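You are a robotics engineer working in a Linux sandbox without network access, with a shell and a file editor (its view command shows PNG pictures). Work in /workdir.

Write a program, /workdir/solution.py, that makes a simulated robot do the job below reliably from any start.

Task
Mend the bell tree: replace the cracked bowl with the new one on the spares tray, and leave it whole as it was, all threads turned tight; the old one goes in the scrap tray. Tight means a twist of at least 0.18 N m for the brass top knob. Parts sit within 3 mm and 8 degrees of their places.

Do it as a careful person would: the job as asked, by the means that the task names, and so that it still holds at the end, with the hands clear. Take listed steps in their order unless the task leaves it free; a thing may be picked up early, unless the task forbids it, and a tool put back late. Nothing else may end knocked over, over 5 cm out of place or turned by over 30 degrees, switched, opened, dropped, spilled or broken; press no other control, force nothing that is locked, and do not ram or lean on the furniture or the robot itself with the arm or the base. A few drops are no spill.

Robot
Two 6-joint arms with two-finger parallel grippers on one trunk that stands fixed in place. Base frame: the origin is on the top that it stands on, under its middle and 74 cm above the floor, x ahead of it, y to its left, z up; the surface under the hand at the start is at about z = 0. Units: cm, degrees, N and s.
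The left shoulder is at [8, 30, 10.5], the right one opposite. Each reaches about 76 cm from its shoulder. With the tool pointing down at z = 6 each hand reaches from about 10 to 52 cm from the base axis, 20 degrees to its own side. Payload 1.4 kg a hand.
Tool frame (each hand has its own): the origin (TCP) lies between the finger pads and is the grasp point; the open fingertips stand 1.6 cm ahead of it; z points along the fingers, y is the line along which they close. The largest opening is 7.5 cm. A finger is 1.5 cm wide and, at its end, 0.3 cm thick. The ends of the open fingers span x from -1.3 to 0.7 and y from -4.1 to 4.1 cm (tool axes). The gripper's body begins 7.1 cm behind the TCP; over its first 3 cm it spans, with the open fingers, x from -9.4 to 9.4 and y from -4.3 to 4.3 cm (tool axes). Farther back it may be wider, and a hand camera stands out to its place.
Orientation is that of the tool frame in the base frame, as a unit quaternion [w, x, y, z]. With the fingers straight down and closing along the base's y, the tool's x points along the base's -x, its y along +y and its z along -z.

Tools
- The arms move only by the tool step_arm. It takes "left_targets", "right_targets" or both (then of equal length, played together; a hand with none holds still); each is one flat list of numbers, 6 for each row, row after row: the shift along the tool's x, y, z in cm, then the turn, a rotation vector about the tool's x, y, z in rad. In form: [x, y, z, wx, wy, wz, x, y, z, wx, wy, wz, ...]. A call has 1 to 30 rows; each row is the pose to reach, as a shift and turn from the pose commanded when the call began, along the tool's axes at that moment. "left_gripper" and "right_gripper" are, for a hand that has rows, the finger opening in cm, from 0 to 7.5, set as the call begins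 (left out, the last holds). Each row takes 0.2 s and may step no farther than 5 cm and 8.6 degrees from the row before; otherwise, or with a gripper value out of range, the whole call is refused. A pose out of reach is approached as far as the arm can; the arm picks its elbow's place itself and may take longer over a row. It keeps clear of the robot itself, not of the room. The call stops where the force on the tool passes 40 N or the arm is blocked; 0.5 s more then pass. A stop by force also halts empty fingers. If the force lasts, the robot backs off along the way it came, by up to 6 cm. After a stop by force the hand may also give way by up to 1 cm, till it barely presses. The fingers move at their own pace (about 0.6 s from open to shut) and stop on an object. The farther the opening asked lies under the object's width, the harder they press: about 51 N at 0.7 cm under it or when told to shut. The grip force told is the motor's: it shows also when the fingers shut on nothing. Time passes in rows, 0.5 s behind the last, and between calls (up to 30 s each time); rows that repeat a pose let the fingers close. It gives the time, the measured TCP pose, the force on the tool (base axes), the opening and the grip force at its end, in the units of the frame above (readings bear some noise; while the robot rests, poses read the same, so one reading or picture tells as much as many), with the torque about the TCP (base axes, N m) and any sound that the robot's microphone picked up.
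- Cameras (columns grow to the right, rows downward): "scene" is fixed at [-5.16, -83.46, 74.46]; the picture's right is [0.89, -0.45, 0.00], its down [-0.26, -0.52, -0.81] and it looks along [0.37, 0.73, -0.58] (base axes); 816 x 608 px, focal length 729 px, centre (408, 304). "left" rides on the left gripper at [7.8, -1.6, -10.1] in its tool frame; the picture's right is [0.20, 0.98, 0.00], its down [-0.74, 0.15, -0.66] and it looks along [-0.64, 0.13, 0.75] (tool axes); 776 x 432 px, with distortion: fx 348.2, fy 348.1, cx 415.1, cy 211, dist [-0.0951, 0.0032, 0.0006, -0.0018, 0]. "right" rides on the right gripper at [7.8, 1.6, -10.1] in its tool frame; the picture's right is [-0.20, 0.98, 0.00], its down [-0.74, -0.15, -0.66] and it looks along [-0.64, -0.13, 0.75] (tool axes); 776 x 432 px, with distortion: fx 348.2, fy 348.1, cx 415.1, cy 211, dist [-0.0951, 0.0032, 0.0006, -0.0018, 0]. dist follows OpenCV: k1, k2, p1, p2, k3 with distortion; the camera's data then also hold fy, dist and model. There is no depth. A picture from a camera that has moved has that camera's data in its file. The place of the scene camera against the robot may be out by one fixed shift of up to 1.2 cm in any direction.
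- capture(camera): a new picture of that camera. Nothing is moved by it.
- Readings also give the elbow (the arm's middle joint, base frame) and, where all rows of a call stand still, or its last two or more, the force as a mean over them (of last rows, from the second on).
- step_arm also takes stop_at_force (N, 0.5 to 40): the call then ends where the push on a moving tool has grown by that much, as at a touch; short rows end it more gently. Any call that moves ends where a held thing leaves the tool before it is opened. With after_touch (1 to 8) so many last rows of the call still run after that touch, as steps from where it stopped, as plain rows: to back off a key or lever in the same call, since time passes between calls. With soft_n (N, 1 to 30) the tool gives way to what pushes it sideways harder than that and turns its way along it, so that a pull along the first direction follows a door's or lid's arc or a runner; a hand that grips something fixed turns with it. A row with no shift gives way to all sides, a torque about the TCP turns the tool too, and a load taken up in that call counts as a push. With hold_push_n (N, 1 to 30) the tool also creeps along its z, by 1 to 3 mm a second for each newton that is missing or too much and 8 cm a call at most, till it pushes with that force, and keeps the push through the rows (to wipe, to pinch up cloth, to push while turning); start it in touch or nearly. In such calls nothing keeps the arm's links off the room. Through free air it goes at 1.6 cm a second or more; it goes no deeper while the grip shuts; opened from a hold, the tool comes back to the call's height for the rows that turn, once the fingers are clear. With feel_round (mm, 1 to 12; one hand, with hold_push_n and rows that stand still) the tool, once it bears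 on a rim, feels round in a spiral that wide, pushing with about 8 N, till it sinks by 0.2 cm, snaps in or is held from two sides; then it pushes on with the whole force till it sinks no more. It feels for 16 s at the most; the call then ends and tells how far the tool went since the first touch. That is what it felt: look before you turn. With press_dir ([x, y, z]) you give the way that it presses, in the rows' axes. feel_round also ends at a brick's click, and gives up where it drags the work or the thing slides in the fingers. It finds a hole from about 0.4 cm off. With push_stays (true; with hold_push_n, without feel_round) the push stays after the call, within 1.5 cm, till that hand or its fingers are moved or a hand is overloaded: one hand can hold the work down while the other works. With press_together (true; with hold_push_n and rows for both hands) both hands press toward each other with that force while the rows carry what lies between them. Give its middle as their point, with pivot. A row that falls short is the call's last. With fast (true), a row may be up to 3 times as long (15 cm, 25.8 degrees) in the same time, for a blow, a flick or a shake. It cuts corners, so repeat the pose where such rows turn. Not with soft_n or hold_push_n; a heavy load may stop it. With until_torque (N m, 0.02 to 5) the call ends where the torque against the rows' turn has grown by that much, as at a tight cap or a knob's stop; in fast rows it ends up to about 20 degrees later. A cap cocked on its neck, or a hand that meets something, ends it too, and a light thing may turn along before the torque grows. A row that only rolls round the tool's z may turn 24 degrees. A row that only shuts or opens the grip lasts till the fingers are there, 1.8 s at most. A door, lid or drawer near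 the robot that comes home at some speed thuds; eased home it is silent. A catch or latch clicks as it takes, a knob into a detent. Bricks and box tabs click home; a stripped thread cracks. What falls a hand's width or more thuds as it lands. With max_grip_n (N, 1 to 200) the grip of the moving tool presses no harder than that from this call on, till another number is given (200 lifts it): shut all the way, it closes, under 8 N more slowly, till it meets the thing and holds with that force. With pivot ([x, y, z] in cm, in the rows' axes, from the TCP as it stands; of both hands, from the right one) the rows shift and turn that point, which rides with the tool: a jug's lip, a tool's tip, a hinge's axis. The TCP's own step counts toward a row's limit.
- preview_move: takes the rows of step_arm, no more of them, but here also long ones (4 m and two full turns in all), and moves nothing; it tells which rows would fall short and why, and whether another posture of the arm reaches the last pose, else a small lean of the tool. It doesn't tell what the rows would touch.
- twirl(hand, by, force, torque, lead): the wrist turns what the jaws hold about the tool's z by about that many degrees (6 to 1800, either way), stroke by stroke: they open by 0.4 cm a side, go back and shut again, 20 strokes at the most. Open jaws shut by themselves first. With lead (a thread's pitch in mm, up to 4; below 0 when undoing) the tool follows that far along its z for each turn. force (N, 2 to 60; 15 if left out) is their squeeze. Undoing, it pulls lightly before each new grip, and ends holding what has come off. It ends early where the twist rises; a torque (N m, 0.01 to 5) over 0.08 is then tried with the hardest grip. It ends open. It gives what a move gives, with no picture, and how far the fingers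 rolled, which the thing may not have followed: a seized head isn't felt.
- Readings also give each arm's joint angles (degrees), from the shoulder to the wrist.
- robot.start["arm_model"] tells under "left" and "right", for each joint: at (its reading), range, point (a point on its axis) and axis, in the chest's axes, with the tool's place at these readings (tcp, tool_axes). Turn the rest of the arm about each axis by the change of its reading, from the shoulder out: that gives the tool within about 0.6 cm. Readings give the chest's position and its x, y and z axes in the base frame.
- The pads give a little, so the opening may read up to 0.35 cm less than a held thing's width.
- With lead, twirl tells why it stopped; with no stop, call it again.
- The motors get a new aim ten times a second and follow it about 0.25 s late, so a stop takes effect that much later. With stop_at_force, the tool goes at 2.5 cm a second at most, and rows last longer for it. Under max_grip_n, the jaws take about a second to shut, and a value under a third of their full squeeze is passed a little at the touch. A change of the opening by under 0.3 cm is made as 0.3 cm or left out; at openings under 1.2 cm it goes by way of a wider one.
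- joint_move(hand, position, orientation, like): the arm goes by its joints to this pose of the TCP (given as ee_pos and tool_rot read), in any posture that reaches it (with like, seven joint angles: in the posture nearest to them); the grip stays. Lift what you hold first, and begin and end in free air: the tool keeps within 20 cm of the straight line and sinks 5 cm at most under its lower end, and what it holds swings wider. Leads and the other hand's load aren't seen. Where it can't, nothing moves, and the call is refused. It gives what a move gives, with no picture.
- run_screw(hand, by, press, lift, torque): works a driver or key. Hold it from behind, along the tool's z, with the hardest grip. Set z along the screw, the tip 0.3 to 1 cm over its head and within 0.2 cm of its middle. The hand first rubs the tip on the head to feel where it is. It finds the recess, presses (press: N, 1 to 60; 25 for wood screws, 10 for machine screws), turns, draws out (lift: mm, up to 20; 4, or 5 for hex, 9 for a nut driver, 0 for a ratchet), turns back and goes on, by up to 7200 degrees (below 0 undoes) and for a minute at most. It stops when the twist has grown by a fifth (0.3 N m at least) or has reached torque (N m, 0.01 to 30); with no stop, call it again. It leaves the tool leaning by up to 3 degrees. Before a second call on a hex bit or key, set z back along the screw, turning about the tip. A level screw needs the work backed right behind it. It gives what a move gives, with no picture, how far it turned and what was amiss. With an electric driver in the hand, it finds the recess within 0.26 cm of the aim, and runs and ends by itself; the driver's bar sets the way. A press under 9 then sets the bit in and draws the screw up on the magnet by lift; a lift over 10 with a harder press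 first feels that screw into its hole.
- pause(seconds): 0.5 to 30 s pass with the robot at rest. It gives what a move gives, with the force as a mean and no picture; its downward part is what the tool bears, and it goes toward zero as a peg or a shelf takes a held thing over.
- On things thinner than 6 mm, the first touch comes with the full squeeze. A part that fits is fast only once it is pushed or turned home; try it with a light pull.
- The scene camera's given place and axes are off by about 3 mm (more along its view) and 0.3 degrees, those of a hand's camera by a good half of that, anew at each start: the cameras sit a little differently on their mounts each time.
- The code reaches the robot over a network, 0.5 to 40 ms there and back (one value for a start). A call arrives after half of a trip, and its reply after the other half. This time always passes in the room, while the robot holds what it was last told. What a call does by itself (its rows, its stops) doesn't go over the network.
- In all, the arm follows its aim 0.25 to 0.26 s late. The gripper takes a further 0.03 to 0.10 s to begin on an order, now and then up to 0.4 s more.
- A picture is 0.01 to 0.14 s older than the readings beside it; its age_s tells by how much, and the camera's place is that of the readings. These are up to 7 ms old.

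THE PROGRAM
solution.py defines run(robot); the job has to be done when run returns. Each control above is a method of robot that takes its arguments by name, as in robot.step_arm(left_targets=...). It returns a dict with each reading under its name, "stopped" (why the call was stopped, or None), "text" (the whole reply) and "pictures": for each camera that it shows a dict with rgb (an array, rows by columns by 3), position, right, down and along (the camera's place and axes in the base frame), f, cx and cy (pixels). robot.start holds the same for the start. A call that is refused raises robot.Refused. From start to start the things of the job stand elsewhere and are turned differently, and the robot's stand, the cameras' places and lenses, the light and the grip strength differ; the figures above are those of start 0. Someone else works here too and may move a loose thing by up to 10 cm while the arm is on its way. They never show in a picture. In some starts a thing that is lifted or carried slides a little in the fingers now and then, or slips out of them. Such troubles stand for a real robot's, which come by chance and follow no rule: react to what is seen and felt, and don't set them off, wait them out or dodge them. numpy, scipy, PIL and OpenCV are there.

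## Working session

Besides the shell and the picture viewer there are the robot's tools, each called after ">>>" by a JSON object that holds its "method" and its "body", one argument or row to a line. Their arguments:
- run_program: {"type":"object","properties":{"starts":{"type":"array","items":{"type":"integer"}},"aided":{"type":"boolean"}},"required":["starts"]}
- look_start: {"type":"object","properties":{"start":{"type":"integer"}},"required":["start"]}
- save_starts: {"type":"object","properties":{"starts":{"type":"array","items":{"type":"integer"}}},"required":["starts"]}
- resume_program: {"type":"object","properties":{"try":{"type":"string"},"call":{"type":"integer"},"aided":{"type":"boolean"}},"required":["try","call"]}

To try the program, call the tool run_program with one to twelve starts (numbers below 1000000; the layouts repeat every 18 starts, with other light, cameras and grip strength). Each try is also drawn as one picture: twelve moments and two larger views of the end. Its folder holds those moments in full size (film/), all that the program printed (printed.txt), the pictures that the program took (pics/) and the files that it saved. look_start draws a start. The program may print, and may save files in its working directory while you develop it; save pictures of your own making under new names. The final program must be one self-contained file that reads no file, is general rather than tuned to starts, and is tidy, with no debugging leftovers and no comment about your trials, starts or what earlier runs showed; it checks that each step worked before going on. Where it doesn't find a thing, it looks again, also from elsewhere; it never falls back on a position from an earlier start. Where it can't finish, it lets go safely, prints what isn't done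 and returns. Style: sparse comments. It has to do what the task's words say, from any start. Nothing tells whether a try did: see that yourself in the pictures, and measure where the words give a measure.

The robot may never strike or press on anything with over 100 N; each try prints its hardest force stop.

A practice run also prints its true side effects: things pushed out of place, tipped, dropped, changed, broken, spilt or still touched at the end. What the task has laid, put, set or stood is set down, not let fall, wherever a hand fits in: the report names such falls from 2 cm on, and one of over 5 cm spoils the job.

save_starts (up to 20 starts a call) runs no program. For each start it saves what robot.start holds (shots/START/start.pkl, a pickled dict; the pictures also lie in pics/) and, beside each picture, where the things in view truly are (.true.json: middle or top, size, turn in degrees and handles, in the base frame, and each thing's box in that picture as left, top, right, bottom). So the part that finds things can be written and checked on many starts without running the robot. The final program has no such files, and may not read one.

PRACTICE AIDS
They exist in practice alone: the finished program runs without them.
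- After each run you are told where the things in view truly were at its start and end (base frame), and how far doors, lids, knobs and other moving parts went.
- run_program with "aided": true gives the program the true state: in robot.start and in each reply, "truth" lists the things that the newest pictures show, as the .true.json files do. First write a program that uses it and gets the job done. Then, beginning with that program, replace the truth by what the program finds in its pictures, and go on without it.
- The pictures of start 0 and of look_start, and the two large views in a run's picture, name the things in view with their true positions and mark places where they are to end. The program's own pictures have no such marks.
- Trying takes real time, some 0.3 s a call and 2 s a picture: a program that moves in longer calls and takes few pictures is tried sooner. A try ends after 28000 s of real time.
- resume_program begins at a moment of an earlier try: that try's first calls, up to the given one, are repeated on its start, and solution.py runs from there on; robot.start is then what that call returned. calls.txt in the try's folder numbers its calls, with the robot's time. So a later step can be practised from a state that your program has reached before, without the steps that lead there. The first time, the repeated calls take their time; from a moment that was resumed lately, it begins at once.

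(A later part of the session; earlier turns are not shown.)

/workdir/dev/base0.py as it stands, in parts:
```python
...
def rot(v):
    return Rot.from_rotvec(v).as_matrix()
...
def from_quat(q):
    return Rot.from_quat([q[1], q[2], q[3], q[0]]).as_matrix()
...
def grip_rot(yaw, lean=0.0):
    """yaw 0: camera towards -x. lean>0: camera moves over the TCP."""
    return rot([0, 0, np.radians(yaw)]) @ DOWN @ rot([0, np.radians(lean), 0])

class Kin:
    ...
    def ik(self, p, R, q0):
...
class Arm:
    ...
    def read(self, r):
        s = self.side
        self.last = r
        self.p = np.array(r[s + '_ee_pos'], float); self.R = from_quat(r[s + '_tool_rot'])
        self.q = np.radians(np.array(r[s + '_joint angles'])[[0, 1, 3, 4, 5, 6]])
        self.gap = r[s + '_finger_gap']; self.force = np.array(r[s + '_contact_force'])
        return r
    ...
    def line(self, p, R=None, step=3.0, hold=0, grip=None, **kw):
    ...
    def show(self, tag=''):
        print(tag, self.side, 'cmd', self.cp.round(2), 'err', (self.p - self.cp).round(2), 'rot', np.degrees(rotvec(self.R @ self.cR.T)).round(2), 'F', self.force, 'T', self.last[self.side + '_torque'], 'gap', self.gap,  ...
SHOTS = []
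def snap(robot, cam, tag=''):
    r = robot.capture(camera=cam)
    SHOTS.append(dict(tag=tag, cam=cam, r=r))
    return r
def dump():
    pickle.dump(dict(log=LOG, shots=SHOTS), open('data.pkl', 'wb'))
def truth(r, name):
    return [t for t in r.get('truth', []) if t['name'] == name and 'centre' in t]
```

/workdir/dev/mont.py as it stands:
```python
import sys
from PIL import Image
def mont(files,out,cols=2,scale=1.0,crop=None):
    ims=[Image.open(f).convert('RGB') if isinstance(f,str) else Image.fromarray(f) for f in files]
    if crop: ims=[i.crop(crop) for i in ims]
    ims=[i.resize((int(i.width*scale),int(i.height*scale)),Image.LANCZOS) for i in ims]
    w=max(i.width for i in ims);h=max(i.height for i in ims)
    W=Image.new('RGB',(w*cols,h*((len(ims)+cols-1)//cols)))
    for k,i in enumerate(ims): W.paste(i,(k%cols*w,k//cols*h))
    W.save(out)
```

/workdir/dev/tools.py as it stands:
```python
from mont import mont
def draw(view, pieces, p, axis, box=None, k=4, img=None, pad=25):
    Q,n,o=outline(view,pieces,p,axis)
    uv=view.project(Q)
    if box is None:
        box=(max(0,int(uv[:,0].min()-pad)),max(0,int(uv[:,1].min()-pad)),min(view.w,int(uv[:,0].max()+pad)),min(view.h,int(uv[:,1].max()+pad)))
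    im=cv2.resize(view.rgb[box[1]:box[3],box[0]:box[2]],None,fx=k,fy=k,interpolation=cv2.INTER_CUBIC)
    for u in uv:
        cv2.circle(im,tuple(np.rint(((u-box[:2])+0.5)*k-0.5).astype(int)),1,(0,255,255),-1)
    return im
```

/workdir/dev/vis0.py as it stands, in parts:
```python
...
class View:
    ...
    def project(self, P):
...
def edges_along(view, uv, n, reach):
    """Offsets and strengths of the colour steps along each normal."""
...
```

View /workdir/pics/z.png

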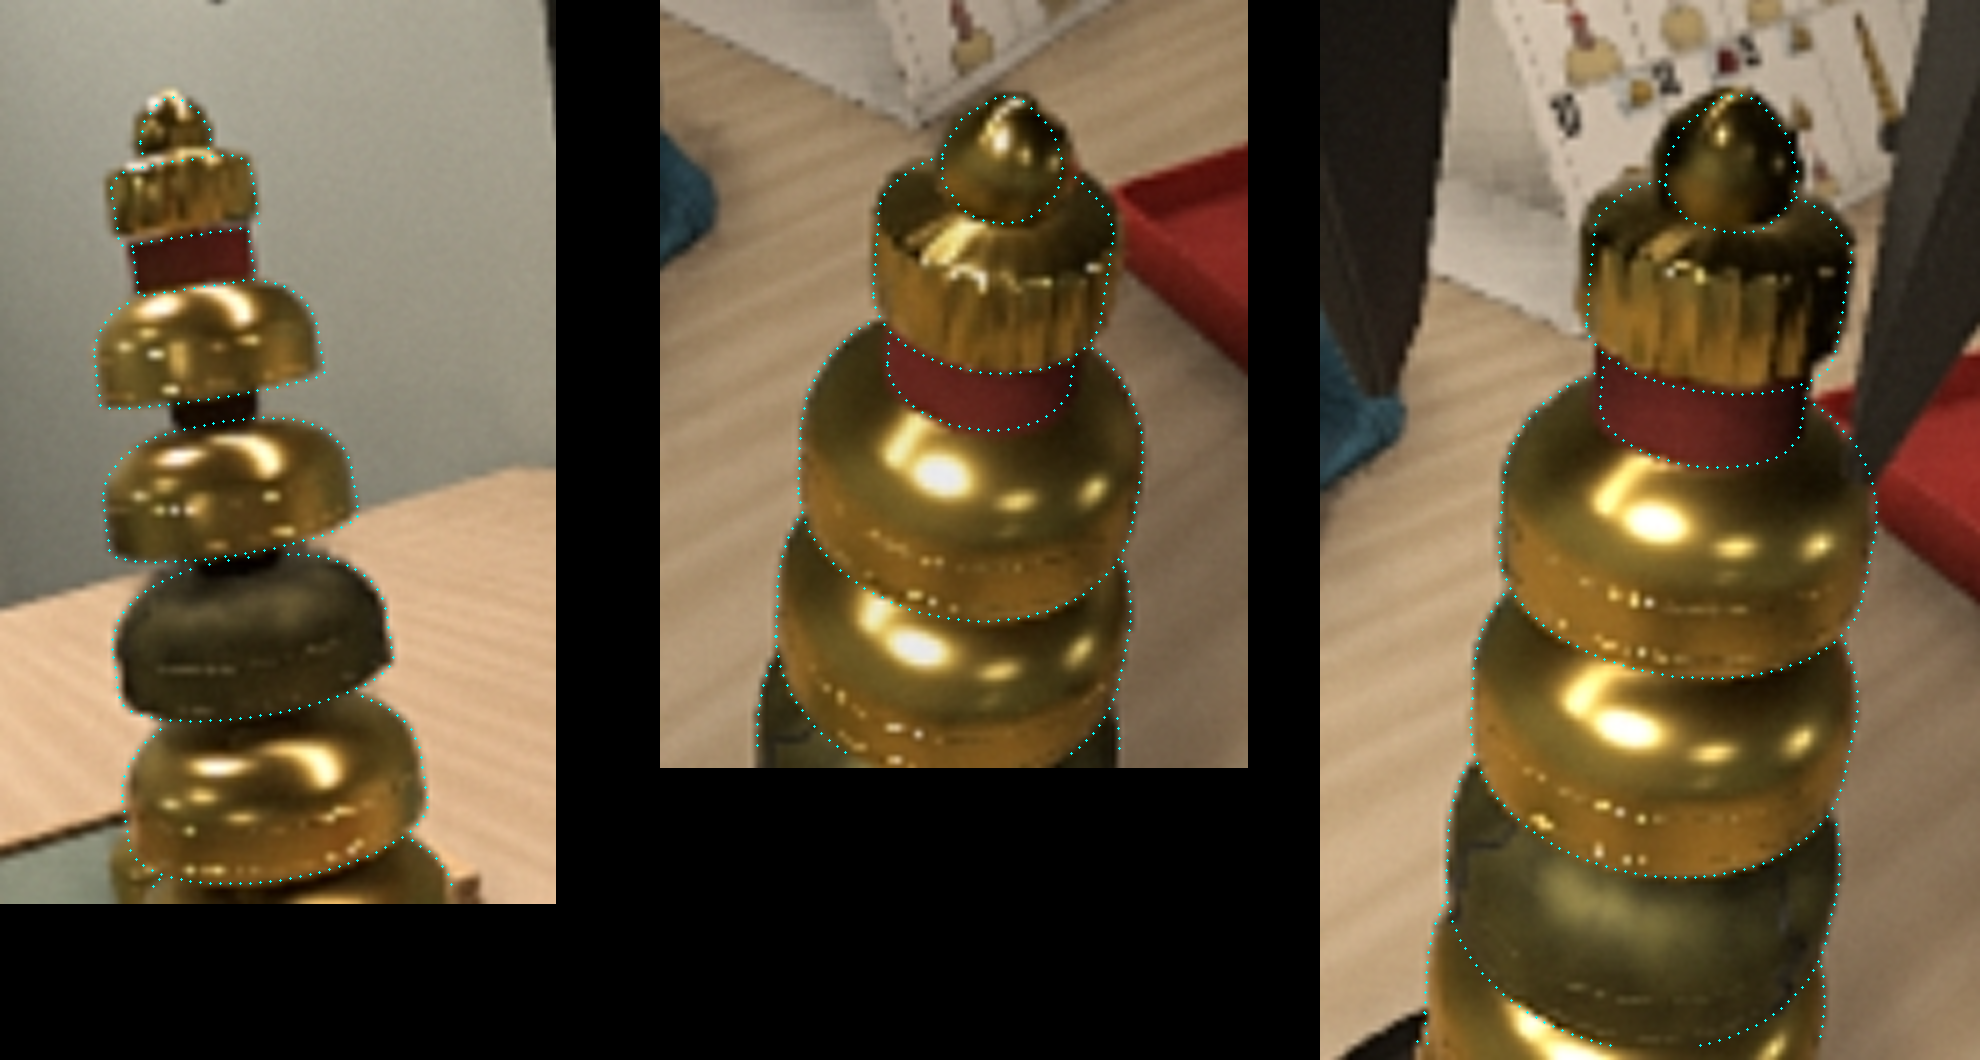

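```bash
cd /workdir/dev && cat > t3.py <<'EOF'
from base0 import *
d=pickle.load(open('../shots/0/start.pkl','rb'))
side='left'
K=Kin(d['arm_model'][side],np.array(d['chest position']))
for tree in ([20.7,9.8],[16.9,12.9],[22.6,-0.4],[23,-5.5]):
    b=np.degrees(np.arctan2(tree[1]-K.pt[0][1],tree[0]-K.pt[0][0]))
    print(side,tree,'bearing',b.round(0),'dist',np.hypot(tree[1]-K.pt[0][1],tree[0]-K.pt[0][0]).round(1))
    for lean in (-15,-20,-25,-30,-35,-45):
        out=[]
        q=K.at.copy(); q[0]=np.radians(b)*K.ax[0][2]
        for dy in (0,20,30,40,50,60,70,80,100):
            q,e=K.ik(np.r_[tree,21.5],grip_rot(b+dy,lean),q)
            out.append('%d:%s'%(dy,'%.0f'%np.degrees(q[3]) if e<0.05 else 'X'))
        print('    ',lean,out)
EOF
python3 t3.py
cat > e2.py <<'EOF'
def run(robot):
    L = Arm(robot, 'left'); Rr = Arm(robot, 'right')
    tree = np.array(truth(robot.start, 'bell tree stand')[0]['centre'][:2])
    def bearing(a, xy): return np.degrees(np.arctan2(xy[1] - a.kin.pt[0][1], xy[0] - a.kin.pt[0][0]))
    b = bearing(L, tree); br = bearing(Rr, tree)
    rng = np.random.default_rng(1)
    def dirn(a): return np.array([np.cos(np.radians(a)), np.sin(np.radians(a))])
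    def shot(a):
        snap(robot, a.side); SHOTS[-1].update(q=a.q.copy(), p=a.p.copy(), R=a.R.copy(), gap=a.gap, cp=a.cp.copy(), cR=a.cR.copy())
    try:
        L.line([34, 30, 26], grip_rot(0, -35))
        L.line(np.r_[tree, 26], grip_rot(b, -35))
        for dy in (0, 20, 40, 55, 40, 20, 0, -20, -40, -55, -40, -20, 0):
            L.line(np.r_[tree, 25], grip_rot(b + dy, -35)); L.show(); shot(L)
        L.line(np.r_[tree - 7 * dirn(b), 25], grip_rot(b, -35))
        n = 0
        while n < 22:
            dy = rng.uniform(-35, 60); lean = rng.uniform(-50, 0); z = rng.uniform(8, 22)
            p = np.r_[tree - rng.uniform(9, 11) * dirn(b + dy + rng.uniform(-20, 20)), z]; R = grip_rot(b + dy, lean) @ rot([np.radians(rng.uniform(-15, 15)), 0, 0])
            q, e = L.kin.ik(p, R, L.q)
            if e > 0.01: continue
            n += 1
            r = L.line(p, R); L.show(); shot(L)
            if r['stopped'] or np.linalg.norm(L.p - L.cp) > 1:
                print(r['text'][-400:]); L.cp, L.cR = L.p.copy(), L.R.copy()
        L.line(np.r_[L.p[:2], 24], grip_rot(b, -35))
        L.line([36, 16, 20], grip_rot(0, -30))
        L.line([38, 4, 20], grip_rot(0, -30), grip=3)
        Rr.line([32, -30, 20], grip_rot(0, -30))
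        Rr.line([34, -7, 21], grip_rot(80, -55)); Rr.show(); shot(Rr); shot(L)
        L.line([36, 26, 12], grip_rot(0, 0), grip=7.5); shot(L)
        for g in (5, 2.5, 0):
            L.line(L.cp, grip=g, hold=3); shot(L)
    finally:
        dump()
EOF
cat base0.py e2.py > ../solution.py
```

```text
left [20.7, 9.8] bearing -54.0 dist 25.0
     -15 ['0:82', '20:83', '30:84', '40:86', '50:88', '60:X', '70:X', '80:X', '100:X']
     -20 ['0:77', '20:79', '30:80', '40:82', '50:85', '60:X', '70:X', '80:X', '100:X']
     -25 ['0:72', '20:74', '30:76', '40:79', '50:83', '60:87', '70:X', '80:X', '100:X']
     -30 ['0:67', '20:70', '30:72', '40:76', '50:80', '60:85', '70:X', '80:X', '100:X']
     -35 ['0:62', '20:65', '30:68', '40:72', '50:78', '60:84', '70:X', '80:X', '100:X']
     -45 ['0:52', '20:56', '30:60', '40:66', '50:74', '60:83', '70:X', '80:X', '100:X']
left [16.9, 12.9] bearing -57.0 dist 20.3
     -15 ['0:84', '20:85', '30:86', '40:88', '50:X', '60:X', '70:X', '80:X', '100:X']
     -20 ['0:80', '20:81', '30:83', '40:85', '50:87', '60:X', '70:X', '80:X', '100:X']
     -25 ['0:76', '20:78', '30:80', '40:82', '50:86', '60:X', '70:X', '80:X', '100:X']
     -30 ['0:72', '20:74', '30:76', '40:80', '50:84', '60:X', '70:X', '80:X', '100:X']
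     -35 ['0:68', '20:70', '30:73', '40:78', '50:83', '60:X', '70:X', '80:X', '100:X']
     -45 ['0:59', '20:63', '30:68', '40:74', '50:82', '60:X', '70:X', '80:X', '100:X']
left [22.6, -0.4] bearing -61.0 dist 34.6
     -15 ['0:85', '20:86', '30:87', '40:X', '50:X', '60:X', '70:X', '80:X', '100:X']
     -20 ['0:78', '20:79', '30:81', '40:83', '50:87', '60:X', '70:X', '80:X', '100:X']
     -25 ['0:71', '20:73', '30:75', '40:78', '50:82', '60:87', '70:X', '80:X', '100:X']
     -30 ['0:64', '20:66', '30:69', '40:73', '50:78', '60:84', '70:X', '80:X', '100:X']
     -35 ['0:57', '20:60', '30:63', '40:68', '50:74', '60:82', '70:X', '80:X', '100:X']
     -45 ['0:44', '20:47', '30:51', '40:58', '50:66', '60:76', '70:88', '80:X', '100:X']
left [23, -5.5] bearing -64.0 dist 39.4
     -15 ['0:X', '20:X', '30:X', '40:X', '50:X', '60:X', '70:X', '80:X', '100:X']
     -20 ['0:82', '20:83', '30:86', '40:X', '50:X', '60:X', '70:X', '80:X', '100:X']
     -25 ['0:73', '20:75', '30:78', '40:82', '50:87', '60:X', '70:X', '80:X', '100:X']
     -30 ['0:65', '20:68', '30:71', '40:75', '50:81', '60:X', '70:X', '80:X', '100:X']
     -35 ['0:57', '20:60', '30:64', '40:69', '50:76', '60:84', '70:X', '80:X', '100:X']
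     -45 ['0:42', '20:45', '30:50', '40:57', '50:66', '60:77', '70:X', '80:X', '100:X']
```

>>> {"method": "run_program", "body": {
  "starts": [0,6],
  "aided": true
}}

```text
start 0: the program ran to its end; ended at 78 s after 88 calls; force stops 0; side effects: none; picture: runs/003_start0/film.png
truly, at the start (base frame, cm): bell tree stand middle [20.7, 9.8, 10.1], turned -85.0 degrees; bowl middle [20.7, 9.8, 4.6], turned -85.0 degrees; bowl middle [20.7, 9.8, 7.1], turned -85.0 degrees; bowl middle [20.7, 9.8, 9.6], turned -85.0 degrees; bowl middle [26.0, 25.8, 1.5], turned 83.0 degrees; bowl middle [20.7, 9.8, 14.6], turned -85.0 degrees; bowl middle [20.7, 9.8, 17.0], turned -85.0 degrees; red collar middle [20.7, 9.8, 18.4], turned -85.0 degrees; brass top knob middle [20.7, 9.8, 20.2], turned -85.0 degrees; cracked bowl middle [20.7, 9.8, 12.1], turned -85.0 degrees; scrap tray top [28.4, -18.6, 0.4], turned -103.0 degrees; bell tree leaflet middle [57.3, -33.7, 13.3], turned -81.0 degrees; spares tray middle [26.0, 25.8, 0.6], turned -97.0 degrees; scrap tray middle [28.4, -18.6, 1.3], turned -103.0 degrees; blue t-shirt middle [48.7, 3.1, 3.2], its own corners (two of the hem, then the upper outer ends) [[56.6, 3.5, 0.1], [49.4, 2.7, 0.1], [43.8, 12.9, 0.1], [54.2, -4.6, 0.1]], the middle of its top edge [40.3, 5.3, 0.5], 20% lying open
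truly, at the end (base frame, cm): bell tree stand middle [20.7, 9.8, 10.1], turned -85.0 degrees; bowl middle [20.7, 9.8, 4.6], turned -85.0 degrees; bowl middle [20.7, 9.8, 7.1], turned -85.0 degrees; bowl middle [20.7, 9.8, 9.6], turned -85.0 degrees; bowl middle [26.0, 25.8, 1.5], turned 83.0 degrees; wooden spacer middle [20.8, 9.8, 14.1], turned -85.0 degrees; bowl middle [20.8, 9.8, 14.6], turned -85.0 degrees; wooden spacer middle [20.8, 9.8, 16.6], turned -85.0 degrees; bowl middle [20.8, 9.8, 17.0], turned -82.0 degrees; red collar middle [20.8, 9.8, 18.4], turned -84.0 degrees; brass top knob middle [20.7, 9.8, 20.2], turned -85.0 degrees; cracked bowl middle [20.7, 9.8, 12.1], turned -85.0 degrees; scrap tray top [28.4, -18.6, 0.4], turned -103.0 degrees; spares tray middle [26.0, 25.8, 0.6], turned -97.0 degrees; scrap tray middle [28.4, -18.6, 1.3], turned -103.0 degrees; blue t-shirt middle [48.7, 3.1, 3.2], its own corners (two of the hem, then the upper outer ends) [[56.6, 3.5, 0.1], [49.4, 2.7, 0.1], [43.8, 12.9, 0.1], [54.2, -4.6, 0.1]], the middle of its top edge [40.3, 5.3, 0.5], 20% lying open
 t 36.8
 left cmd [13.92 17.73 17.04] err [0.14 0.41 0.39] rot [ 1.17  0.58 -1.29] F [-5.9  1.5  6. ] T [0.99, 0.61, 0.16] gap 7.49 0.1 q [ 61.9 -63.2 132.6  62.2  94.9  -1.4] t 38.0
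 left cmd [19.27 20.63 19.27] err [ 0.24 -0.19  0.25] rot [-0.66  1.21 -0.94] F [-2.2  2.4 -6.5] T [-0.12, -0.09, 0.03] gap 7.49 0.1 q [ 32.5 -25.5 107.1  84.1  78.6 -35.2] t 39.6
 left cmd [11.66  9.32 16.25] err [-0.23  0.17  0.46] rot [ 0.18  0.85 -1.7 ] F [ 2.4  1.5 -0.9] T [-0.05, 0.1, -0.13] gap 7.49 0.0 q [ 82.9 -27.8 117.3  70.6 113.5  69.8] t 41.8
 left cmd [13.12 14.67 13.55] err [-0.12  0.28  0.53] rot [ 0.67  1.31 -1.51] F [-1.  -0.7  2.2] T [0.12, 0.07, 0.05] gap 7.49 0.1 q [ 89.4 -37.6 129.1  71.6 126.5  59.9] t 43.0
 left cmd [17.59 19.78 13.33] err [ 0.14 -0.07  0.29] rot [-0.02  0.61 -1.79] F [-3.8 -1.7 -6. ] T [0.03, -0.19, 0.12] gap 7.49 0.1 q [ 40.1 -32.1 124.3  72.9  79.5 -38.7] t 45.2
 left cmd [11.58 10.43 11.6 ] err [-0.33  0.19  0.34] rot [ 0.1   1.29 -1.82] F [ 3.5  4.2 -5.3] T [-0.07, 0.04, -0.06] gap 7.49 0.1 q [ 93.8 -22.5 125.6  73.1 127.1  93.9] t 48.0
 left cmd [11.24 12.52 13.27] err [-0.11  0.1   0.56] rot [ 0.33  1.06 -1.47] F [ 1.  -2.  -2.7] T [-0.09, 0.04, 0.0] gap 7.49 0.1 q [ 99.  -31.8 127.9  72.  131.1  71.1] t 49.4
 left cmd [12.76 15.42 18.17] err [ 0.03 -0.13  0.26] rot [-0.85 -0.36 -1.35] F [-0.6 -3.2  0.6] T [-0.14, -0.14, 0.06] gap 7.49 0.1 q [ 65.  -19.  105.7  87.5  97.4  30.4] t 51.0
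 left cmd [20.02 19.4  11.97] err [ 0.23 -0.39  0.24] rot [-0.7  -0.59 -1.14] F [ 1.  -1.9  1.8] T [0.09, 0.0, 0.08] gap 7.49 0.1 q [ 14.8 -35.8 133.1  64.7  53.  -59.8] t 53.2
 left cmd [10.27  8.47 19.08] err [-0.23 -0.06  0.21] rot [-0.93 -0.1  -1.53] F [ 0.4  4.4 -5.9] T [-0.1, 0.02, -0.08] gap 7.49 0.1 q [ 74.  -21.3 106.5  78.8  97.3  73.6] t 56.0
 left cmd [12.52 15.51  9.08] err [ 0.04 -0.09  0.24] rot [-0.73 -0.08 -1.05] F [ 0.3 -3.8  3.3] T [0.08, 0.09, 0.04] gap 7.49 0.1 q [ 80.9 -26.2 131.8  69.1 116.7  57.7] t 57.6
 left cmd [12.61 16.55 12.13] err [ 0.19 -0.14  0.05] rot [-1.12 -0.48 -1.3 ] F [-2.  -3.1  0.2] T [-0.05, -0.09, 0.1] gap 7.49 0.1 q [ 71.2 -23.6 123.3  74.8 104.5  29.5] t 58.8
 left cmd [10.25 12.07 12.13] err [-0.06 -0.18  0.4 ] rot [-1.07  0.03 -1.4 ] F [2.6 1.2 1.7] T [0.06, 0.09, -0.08] gap 7.49 0.1 q [ 91.1 -27.6 125.8  74.1 120.   88.8] t 60.6
 right cmd [34. -7. 21.] err [-0.02 -0.15 -0.28] rot [-0.53  0.36 -0.45] F [-2.  -2.   0.7] T [-0.05, 0.09, 0.04] gap 7.49 0.0 q [ 24.9  -6.5 103.4  44.3  48.3 -39.3] t 71.3

start 6: the program ran to its end; ended at 74 s after 88 calls; force stops 0; side effects: none; picture: runs/003_start6/film.png
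truly, at the start (base frame, cm): bell tree stand middle [27.2, 8.0, 10.1], turned -68.0 degrees; bowl middle [27.2, 8.0, 4.6], turned -68.0 degrees; bowl middle [27.2, 8.0, 7.1], turned -68.0 degrees; bowl middle [27.2, 8.0, 9.6], turned -68.0 degrees; bowl middle [23.9, 23.9, 1.5], turned 61.0 degrees; bowl middle [27.2, 8.0, 14.6], turned -68.0 degrees; bowl middle [27.2, 8.0, 17.0], turned -68.0 degrees; red collar middle [27.2, 8.0, 18.4], turned -68.0 degrees; brass top knob middle [27.2, 8.0, 20.2], turned -68.0 degrees; cracked bowl middle [27.2, 8.0, 12.1], turned -68.0 degrees; scrap tray top [27.7, -17.2, 0.4], turned -84.0 degrees; bell tree leaflet middle [56.3, -33.7, 13.3], turned -76.0 degrees; spares tray middle [25.5, 24.4, 0.6], turned -97.0 degrees; scrap tray middle [27.7, -17.2, 1.3], turned -84.0 degrees; blue t-shirt middle [48.7, 3.1, 3.2], its own corners (two of the hem, then the upper outer ends) [[56.6, 3.5, 0.1], [49.4, 2.7, 0.1], [43.8, 12.9, 0.1], [54.2, -4.6, 0.1]], the middle of its top edge [40.3, 5.3, 0.5], 20% lying open
truly, at the end (base frame, cm): bell tree stand middle [27.2, 8.0, 10.1], turned -68.0 degrees; bowl middle [27.2, 8.0, 4.6], turned -68.0 degrees; bowl middle [27.2, 8.0, 7.1], turned -68.0 degrees; bowl middle [27.2, 8.0, 9.6], turned -68.0 degrees; bowl middle [23.9, 23.9, 1.5], turned 61.0 degrees; wooden spacer middle [27.2, 8.0, 14.1], turned -68.0 degrees; bowl middle [27.2, 8.0, 14.6], turned -68.0 degrees; wooden spacer middle [27.1, 8.0, 16.6], turned -68.0 degrees; bowl middle [27.1, 8.0, 17.0], turned -68.0 degrees; red collar middle [27.1, 8.1, 18.4], turned -68.0 degrees; brass top knob middle [27.2, 8.0, 20.2], turned -68.0 degrees; cracked bowl middle [27.2, 8.0, 12.1], turned -68.0 degrees; scrap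 tray top [27.7, -17.2, 0.4], turned -84.0 degrees; spares tray middle [25.5, 24.4, 0.6], turned -97.0 degrees; scrap tray middle [27.7, -17.2, 1.3], turned -84.0 degrees; blue t-shirt middle [48.7, 3.1, 3.2], its own corners (two of the hem, then the upper outer ends) [[56.6, 3.5, 0.1], [49.4, 2.7, 0.1], [43.8, 12.9, 0.1], [54.2, -4.6, 0.1]], the middle of its top edge [40.3, 5.3, 0.5], 20% lying open
 85.9  77.2 -38.5] t 35.7
 left cmd [20.   15.94 19.97] err [0.14 0.1  0.11] rot [ 0.13 -0.04 -0.11] F [1.3 1.1 4.1] T [0.08, 0.05, -0.02] gap 7.51 0.1 q [ 32.1 -43.4 122.2  59.4  69.2 -22.6] t 37.3
 left cmd [19.39 14.93 17.04] err [0.04 0.06 0.17] rot [0.1  0.09 0.08] F [3.2 0.9 3.6] T [0.06, 0.07, -0.13] gap 7.51 0.0 q [ 52.3 -52.  134.1  48.2  94.6  -1.7] t 38.2
 left cmd [24.29 18.53 19.27] err [-0.2  -0.06 -0.09] rot [-0.09 -0.11  0.22] F [-4.1  1.6 -6.4] T [-0.09, -0.05, 0.0] gap 7.51 0.1 q [ 31.6 -16.7 102.8  77.6  81.9 -27.5] t 39.7
 left cmd [18.31  6.29 16.25] err [ 0.15  0.07 -0.01] rot [-0.12  0.23 -0.29] F [ 0.7  2.  -0.8] T [0.03, -0.03, -0.05] gap 7.51 0.0 q [ 67.7 -17.4 112.6  62.2 111.9  63.8] t 41.9
 left cmd [17.94  9.15 19.56] err [ 0.02  0.19 -0.24] rot [-0.02  0.27 -0.19] F [ 2.4  3.4 -4.2] T [-0.05, 0.06, -0.02] gap 7.51 0.0 q [ 82.5 -10.8 103.5  84.9 136.8  81.5] t 43.0
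 left cmd [19.02 11.79 13.55] err [ 0.1  -0.03  0.12] rot [0.04 0.02 0.13] F [-1.8 -2.9  2.8] T [0.1, -0.07, 0.13] gap 7.51 0.0 q [ 71.7 -27.6 126.8  57.4 124.7  50. ] t 44.2
 left cmd [22.75 17.46 13.33] err [-0.09 -0.03 -0.12] rot [-0.13 -0.16  0.12] F [-2.5  0.1 -2.6] T [0.03, -0.06, 0.09] gap 7.51 0.0 q [ 36.7 -21.4 119.7  65.   81.5 -32.6] t 46.3
 left cmd [18.07  7.38 11.6 ] err [ 0.09 -0.06 -0.12] rot [-0.27 -0.05  0.21] F [ 1.8  2.5 -2.2] T [0.0, 0.04, -0.06] gap 7.51 0.0 q [ 76.7 -12.8 120.5  62.5 127.4  84.6] t 49.0
 left cmd [17.46  9.39 13.27] err [-0.02 -0.11  0.02] rot [-0.06  0.18  0.19] F [ 0.9 -4.8  3.9] T [0.03, 0.13, 0.01] gap 7.51 0.1 q [ 79.9 -23.3 125.7  57.5 129.3  58.8] t 50.6
 left cmd [18.56 12.47 18.17] err [-0.07  0.05 -0.13] rot [-0.01 -0.38  0.  ] F [-2.9  0.1 -5.3] T [-0.07, -0.11, 0.1] gap 7.51 0.2 q [54.7 -7.6 98.1 84.2 97.6 29.3] t 52.1
 left cmd [25.21 17.42 11.97] err [-0.08 -0.03  0.17] rot [-0.01 -0.26  0.06] F [-0.9 -1.7  3.4] T [0.13, 0.12, 0.09] gap 7.51 0.1 q [ 17.8 -27.6 130.2  52.3  57.9 -46.2] t 54.2
 left cmd [17.05  5.25 19.08] err [-0.06  0.09 -0.22] rot [-0.19 -0.03  0.16] F [ 2.4 -0.6  0.1] T [-0.06, 0.04, -0.1] gap 7.51 0.1 q [ 61.4 -10.2  99.6  75.   96.7  70.6] t 57.0
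 left cmd [18.31 12.53  9.08] err [ 0.11 -0.13 -0.01] rot [-0.04  0.09  0.31] F [ 0.  -1.8  5.1] T [0.03, 0.18, 0.1] gap 7.51 0.1 q [ 66.1 -13.6 124.4  61.9 116.2  51.7] t 58.5
 right cmd [34. -7. 21.] err [-0.07 -0.09 -0.27] rot [-0.26  0.52 -0.62] F [-0.9 -1.7 -1.7] T [-0.04, 0.05, -0.04] gap 7.51 0.0 q [ 24.9  -6.7 103.8  43.8  48.2 -38.8] t 67.5
```

```bash
cd /workdir/dev && grep -v "^ left cmd\|^ right cmd" ../runs/003_start0/printed.txt | head -20; python3 - <<'EOF'
import pickle
D=pickle.load(open('../runs/003_start0/data.pkl','rb'))
keys=set()
for l in D['log']:
    for line in l['r']['text'].split('\n'):
        if not line.startswith(('time_s','left_','right_','chest','left joints allow','right joints allow')): print(line)
from mont import mont
S=D['shots']
mont([s['r']['pictures'][s['cam']]['rgb'][::-1,::-1] for s in [S[-6],S[-5],S[-2],S[-1],S[15],S[20]]],'../pics/z.png')
EOF
```

```text
left hand out of reach, approached as far as the arm can: row 2 (row 2: the arm would meet the robot's body; short by 0.7 cm and 3.0 degrees)
left hand out of reach, approached as far as the arm can: row 5 (row 5: joint 4 at its end (1 is at the shoulder); short by 0.3 cm and 1.0 degrees)
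```

View /workdir/pics/z.png

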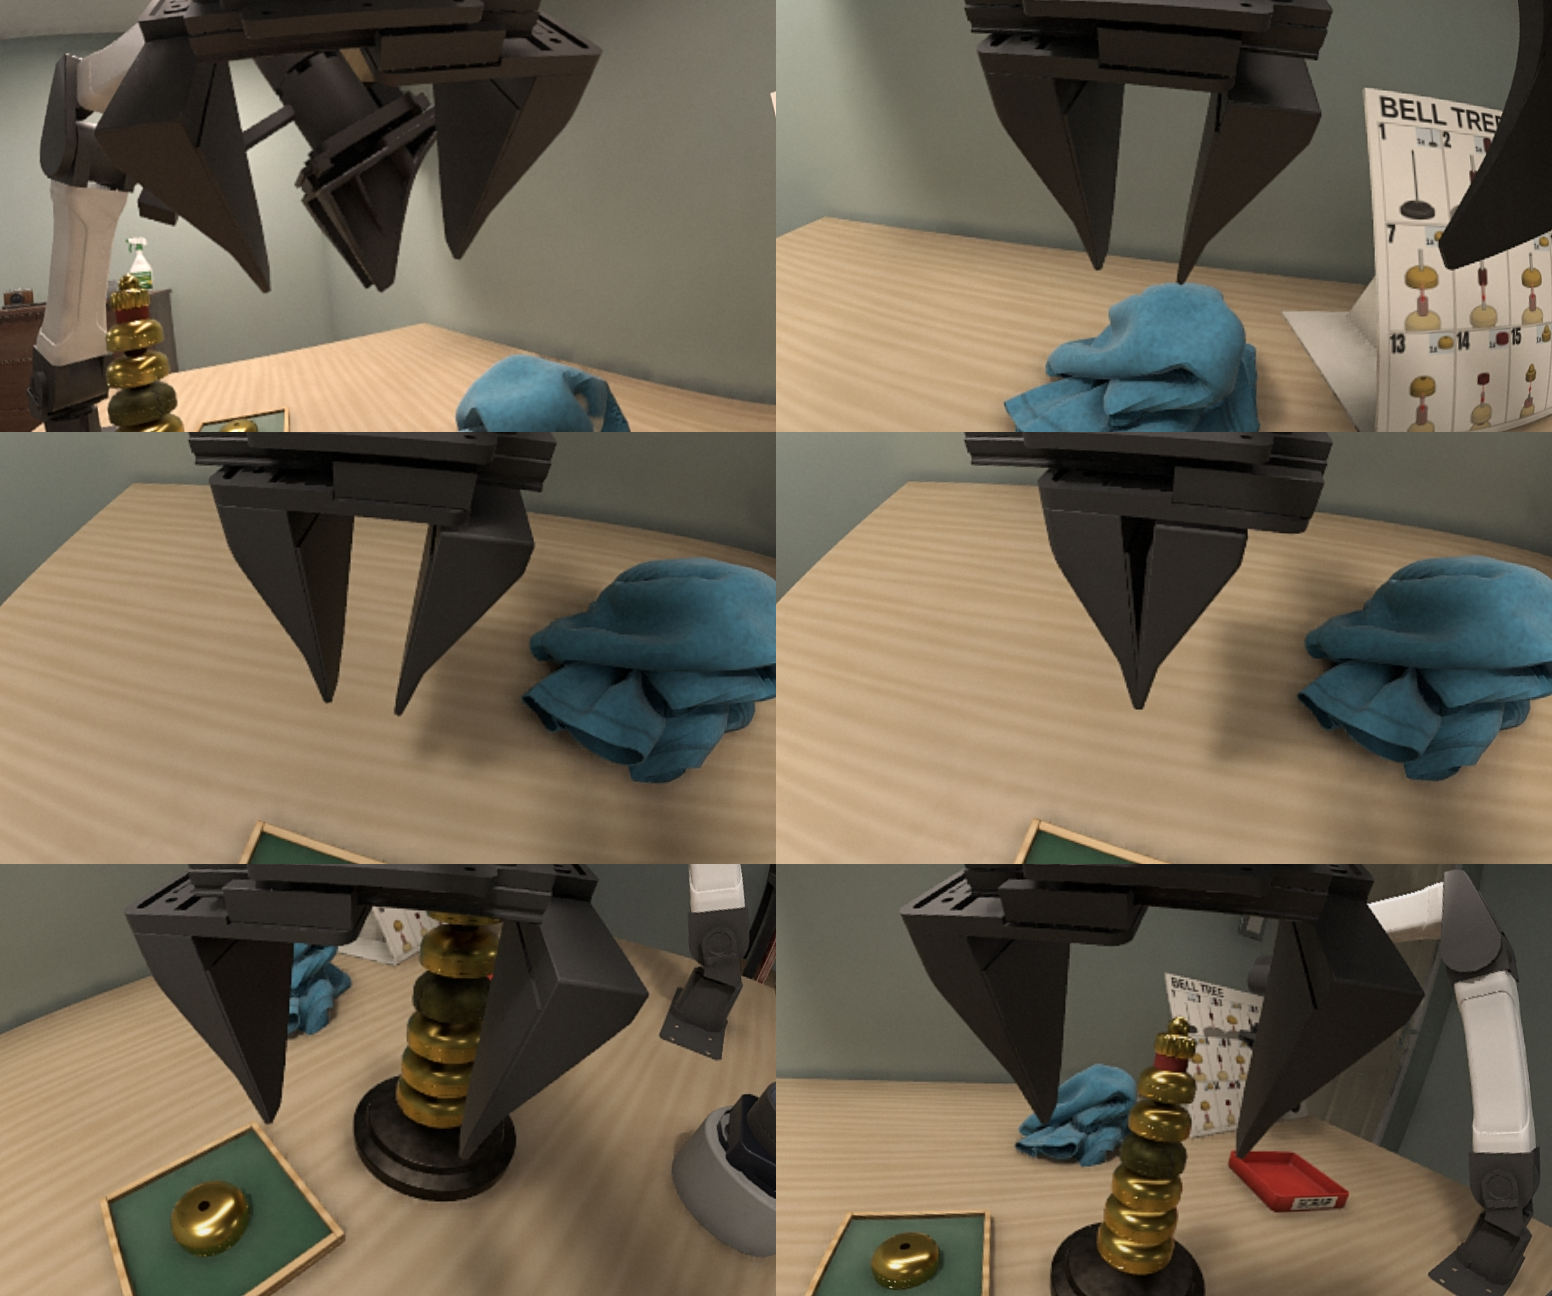

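```bash
cd /workdir/dev && cat > t4.py <<'EOF'
exec(open('base0.py').read());exec(open('vis0.py').read());exec(open('tools.py').read())
np.set_printoptions(precision=3,suppress=True,linewidth=160)
ims=[]
for s in range(20):
    d=pickle.load(open(f'../shots/{s}/start.pkl','rb'))
    for side in ('left',):
        v=View(d['pictures'][side]); p=np.array(d[side+'_ee_pos']);R=from_quat(d[side+'_tool_rot'])
        if s<6: print(s,R.T@(v.C-p),(v.R@R).ravel(),v.f,v.c,v.dist[:2],v.rgb.shape)
        if s<12:
            for sg in (-1,1):
                uv=v.project(p+R@[0,3.75*sg,1.6])
                M=np.array([[5,0,150-5*uv[0]],[0,5,100-5*uv[1]]])
                im=cv2.warpAffine(v.rgb,M,(300,300),flags=cv2.INTER_CUBIC); cv2.circle(im,(150,100),3,(0,255,255),-1)
                ims.append(im)
mont(ims,'../pics/z.png',6)
EOF
python3 t4.py
```

```text
0 [  7.773  -1.771 -10.113] [ 0.201  0.979 -0.001 -0.739  0.152 -0.656 -0.643  0.133  0.754] [348.2 348.1] [415.1 211. ] [-0.095  0.003] (432, 776, 3)
1 [  7.745  -1.801 -10.131] [ 0.205  0.979  0.    -0.739  0.155 -0.656 -0.642  0.134  0.755] [348.2 348.1] [415.1 211. ] [-0.095  0.003] (432, 776, 3)
2 [  7.753  -1.771 -10.117] [ 0.203  0.979 -0.    -0.737  0.153 -0.658 -0.644  0.134  0.753] [348.2 348.1] [415.1 211. ] [-0.095  0.003] (432, 776, 3)
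3 [  7.741  -1.811 -10.111] [ 0.204  0.979 -0.    -0.74   0.154 -0.655 -0.641  0.134  0.756] [348.2 348.1] [415.1 211. ] [-0.095  0.003] (432, 776, 3)
4 [  7.719  -1.766 -10.141] [ 0.201  0.98  -0.002 -0.74   0.151 -0.655 -0.641  0.134  0.756] [348.2 348.1] [415.1 211. ] [-0.095  0.003] (432, 776, 3)
5 [  7.754  -1.761 -10.127] [ 0.203  0.979  0.002 -0.737  0.154 -0.658 -0.644  0.132  0.753] [348.2 348.1] [415.1 211. ] [-0.095  0.003] (432, 776, 3)
```

View /workdir/pics/z.png

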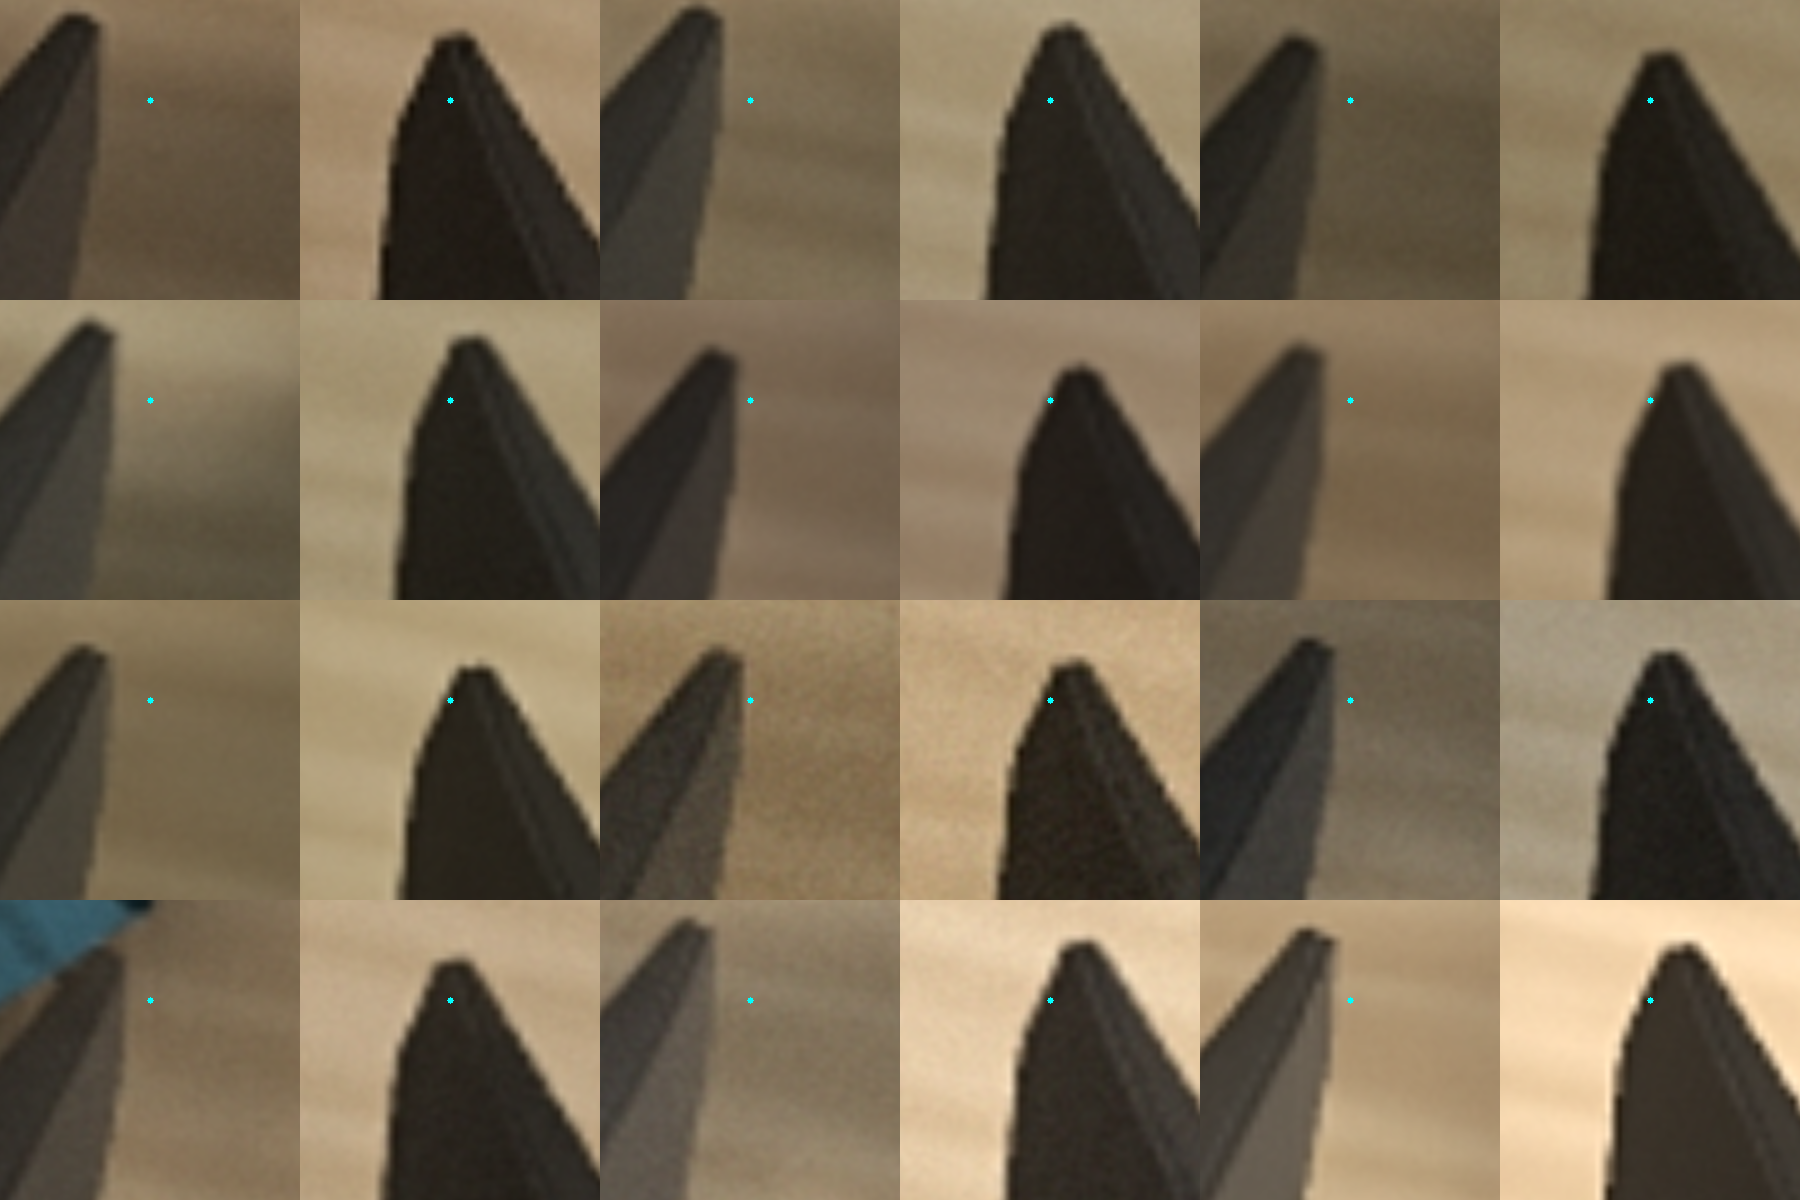

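```bash
cd /workdir/dev && cat > t5.py <<'EOF'
exec(open('base0.py').read());exec(open('vis0.py').read());exec(open('tools.py').read())
np.set_printoptions(precision=3,suppress=True,linewidth=160)
obs=[]
def local(v,p,R):
    v.C=R.T@(v.C-p); v.R=v.R@R; return v
for s in range(20):
    d=pickle.load(open(f'../shots/{s}/start.pkl','rb'))
    for k,side in enumerate(('left','right')):
        obs.append((local(View(d['pictures'][side]),np.array(d[side+'_ee_pos']),from_quat(d[side+'_tool_rot'])),d[side+'_finger_gap'],2*s+k))
print(np.mean([o[0].C for o in obs[0::2]],0),np.std([o[0].C for o in obs[0::2]],0),np.mean([o[0].C for o in obs[1::2]],0))
for s in (0,6):
    S=pickle.load(open(f'../runs/003_start{s}/data.pkl','rb'))['shots']
    print(np.std([local(View(x['r']['pictures']['left']),x['p'],x['R']).C for x in S[:30]],0),np.mean([local(View(x['r']['pictures']['left']),x['p'],x['R']).C for x in S[:30]],0))
    for x in S[-5:-1]*3:
        obs.append((local(View(x['r']['pictures']['left']),x['p'],x['R']),x['gap'],2*s))
def poly(m):
    return np.array([(m[0],m[1],-4.0),(m[2],m[3],-1),(m[4],m[5],m[6]),(m[4],0,m[6]),(m[7],0,m[8]),(m[9],0.0,-0.5),(m[10],0.05,-3)])
m0=np.array([0.6,2.0,0.6,0.9,0.65,0.3,1.55,-0.3,1.6,-1.5,-3.5])
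def pts(m,gap):
    V=poly(m);out=[];tan=[]
    for sg in (-1,1):
        W=(V+[0,gap/2,0])*[1,sg,1]
        for i,n in enumerate((6,8,3,5,6,6)):
            for t in (np.arange(n)+1)/(n+1):
                out.append(W[i]+t*(W[i+1]-W[i]));tan.append(W[i+1]-W[i])
    return np.array(out),np.array(tan)
x=np.r_[m0,np.zeros(120)]
for width in (5,4,3,2,1.5,1,1):
    T=[]
    for v,gap,k in obs:
        P,t=pts(x[:11],gap);P=P+x[11+3*k:14+3*k];uv=v.project(P);dd=v.project(P+1e-3*t)-uv;n=np.c_[dd[:,1],-dd[:,0]]/np.linalg.norm(dd,axis=1)[:,None]
        off,st=edges_along(v,uv,n,np.ceil(2.5*width));like=st*np.exp(-.5*(off/width)**2)
        aim=off[np.arange(len(off)),like.argmax(1)];T.append((uv+n*aim[:,None],n,like.max(1)>0.1))
    def res(x):
        o=[(x[:11]-m0)/np.array([.3,1,.3,1,.1,1,.05,1,.05,1,1])*3,x[11:]/0.15*3]
        c={}
        for (v,gap,k),(u,n,w) in zip(obs,T):
            if gap not in c: c[gap]=pts(x[:11],gap)[0]
            o.append(((v.project(c[gap]+x[11+3*k:14+3*k])-u)*n).sum(1)*w)
        return np.concatenate(o)
    r=least_squares(res,x,loss='soft_l1',max_nfev=4);x=r.x;print(width,np.median(np.abs(r.fun)))
print(poly(x[:11]));o=x[11:].reshape(-1,3);print(o[0::2].mean(0),o[0::2].std(0),o[1::2].mean(0),o[1::2].std(0));print(o[0],o[12])
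ims=[]
for v,gap,k in (obs[0],obs[1],obs[42],obs[43]):
    im=v.rgb.copy()
    for u in v.project(pts(x[:11],gap)[0]+x[11+3*k:14+3*k]): cv2.circle(im,tuple(np.rint(u).astype(int)),1,(0,255,255),-1)
    ims.append(im)
mont(ims,'../pics/z.png',2)
EOF
time python3 t5.py
```

```text
[  7.744  -1.778 -10.124] [0.014 0.022 0.013] [  7.862   1.609 -10.109]
[0.021 0.025 0.018] [  7.734  -1.773 -10.13 ]
[0.014 0.015 0.016] [  7.741  -1.772 -10.124]
5 2.2414452242611276
4 1.7145297352226785
3 0.8184697972171256
2 0.4954351447237144
1.5 0.4017817735354274
1 0.3667176691632945
1 0.37968517842964494
[[ 0.761  1.825 -4.   ]
 [ 0.678  0.697 -1.   ]
 [ 0.669  0.279  1.542]
 [ 0.669  0.     1.542]
 [-0.491  0.     1.593]
 [-2.171  0.    -0.5  ]
 [-3.917  0.05  -3.   ]]
[-0.041 -0.207 -0.082] [0.115 0.078 0.144] [ 0.031 -0.036 -0.028] [0.121 0.079 0.133]
[ 0.059 -0.377 -0.122] [-0.032 -0.231 -0.387]
real	0m14.854s
user	0m17.892s
sys	0m0.824s
```

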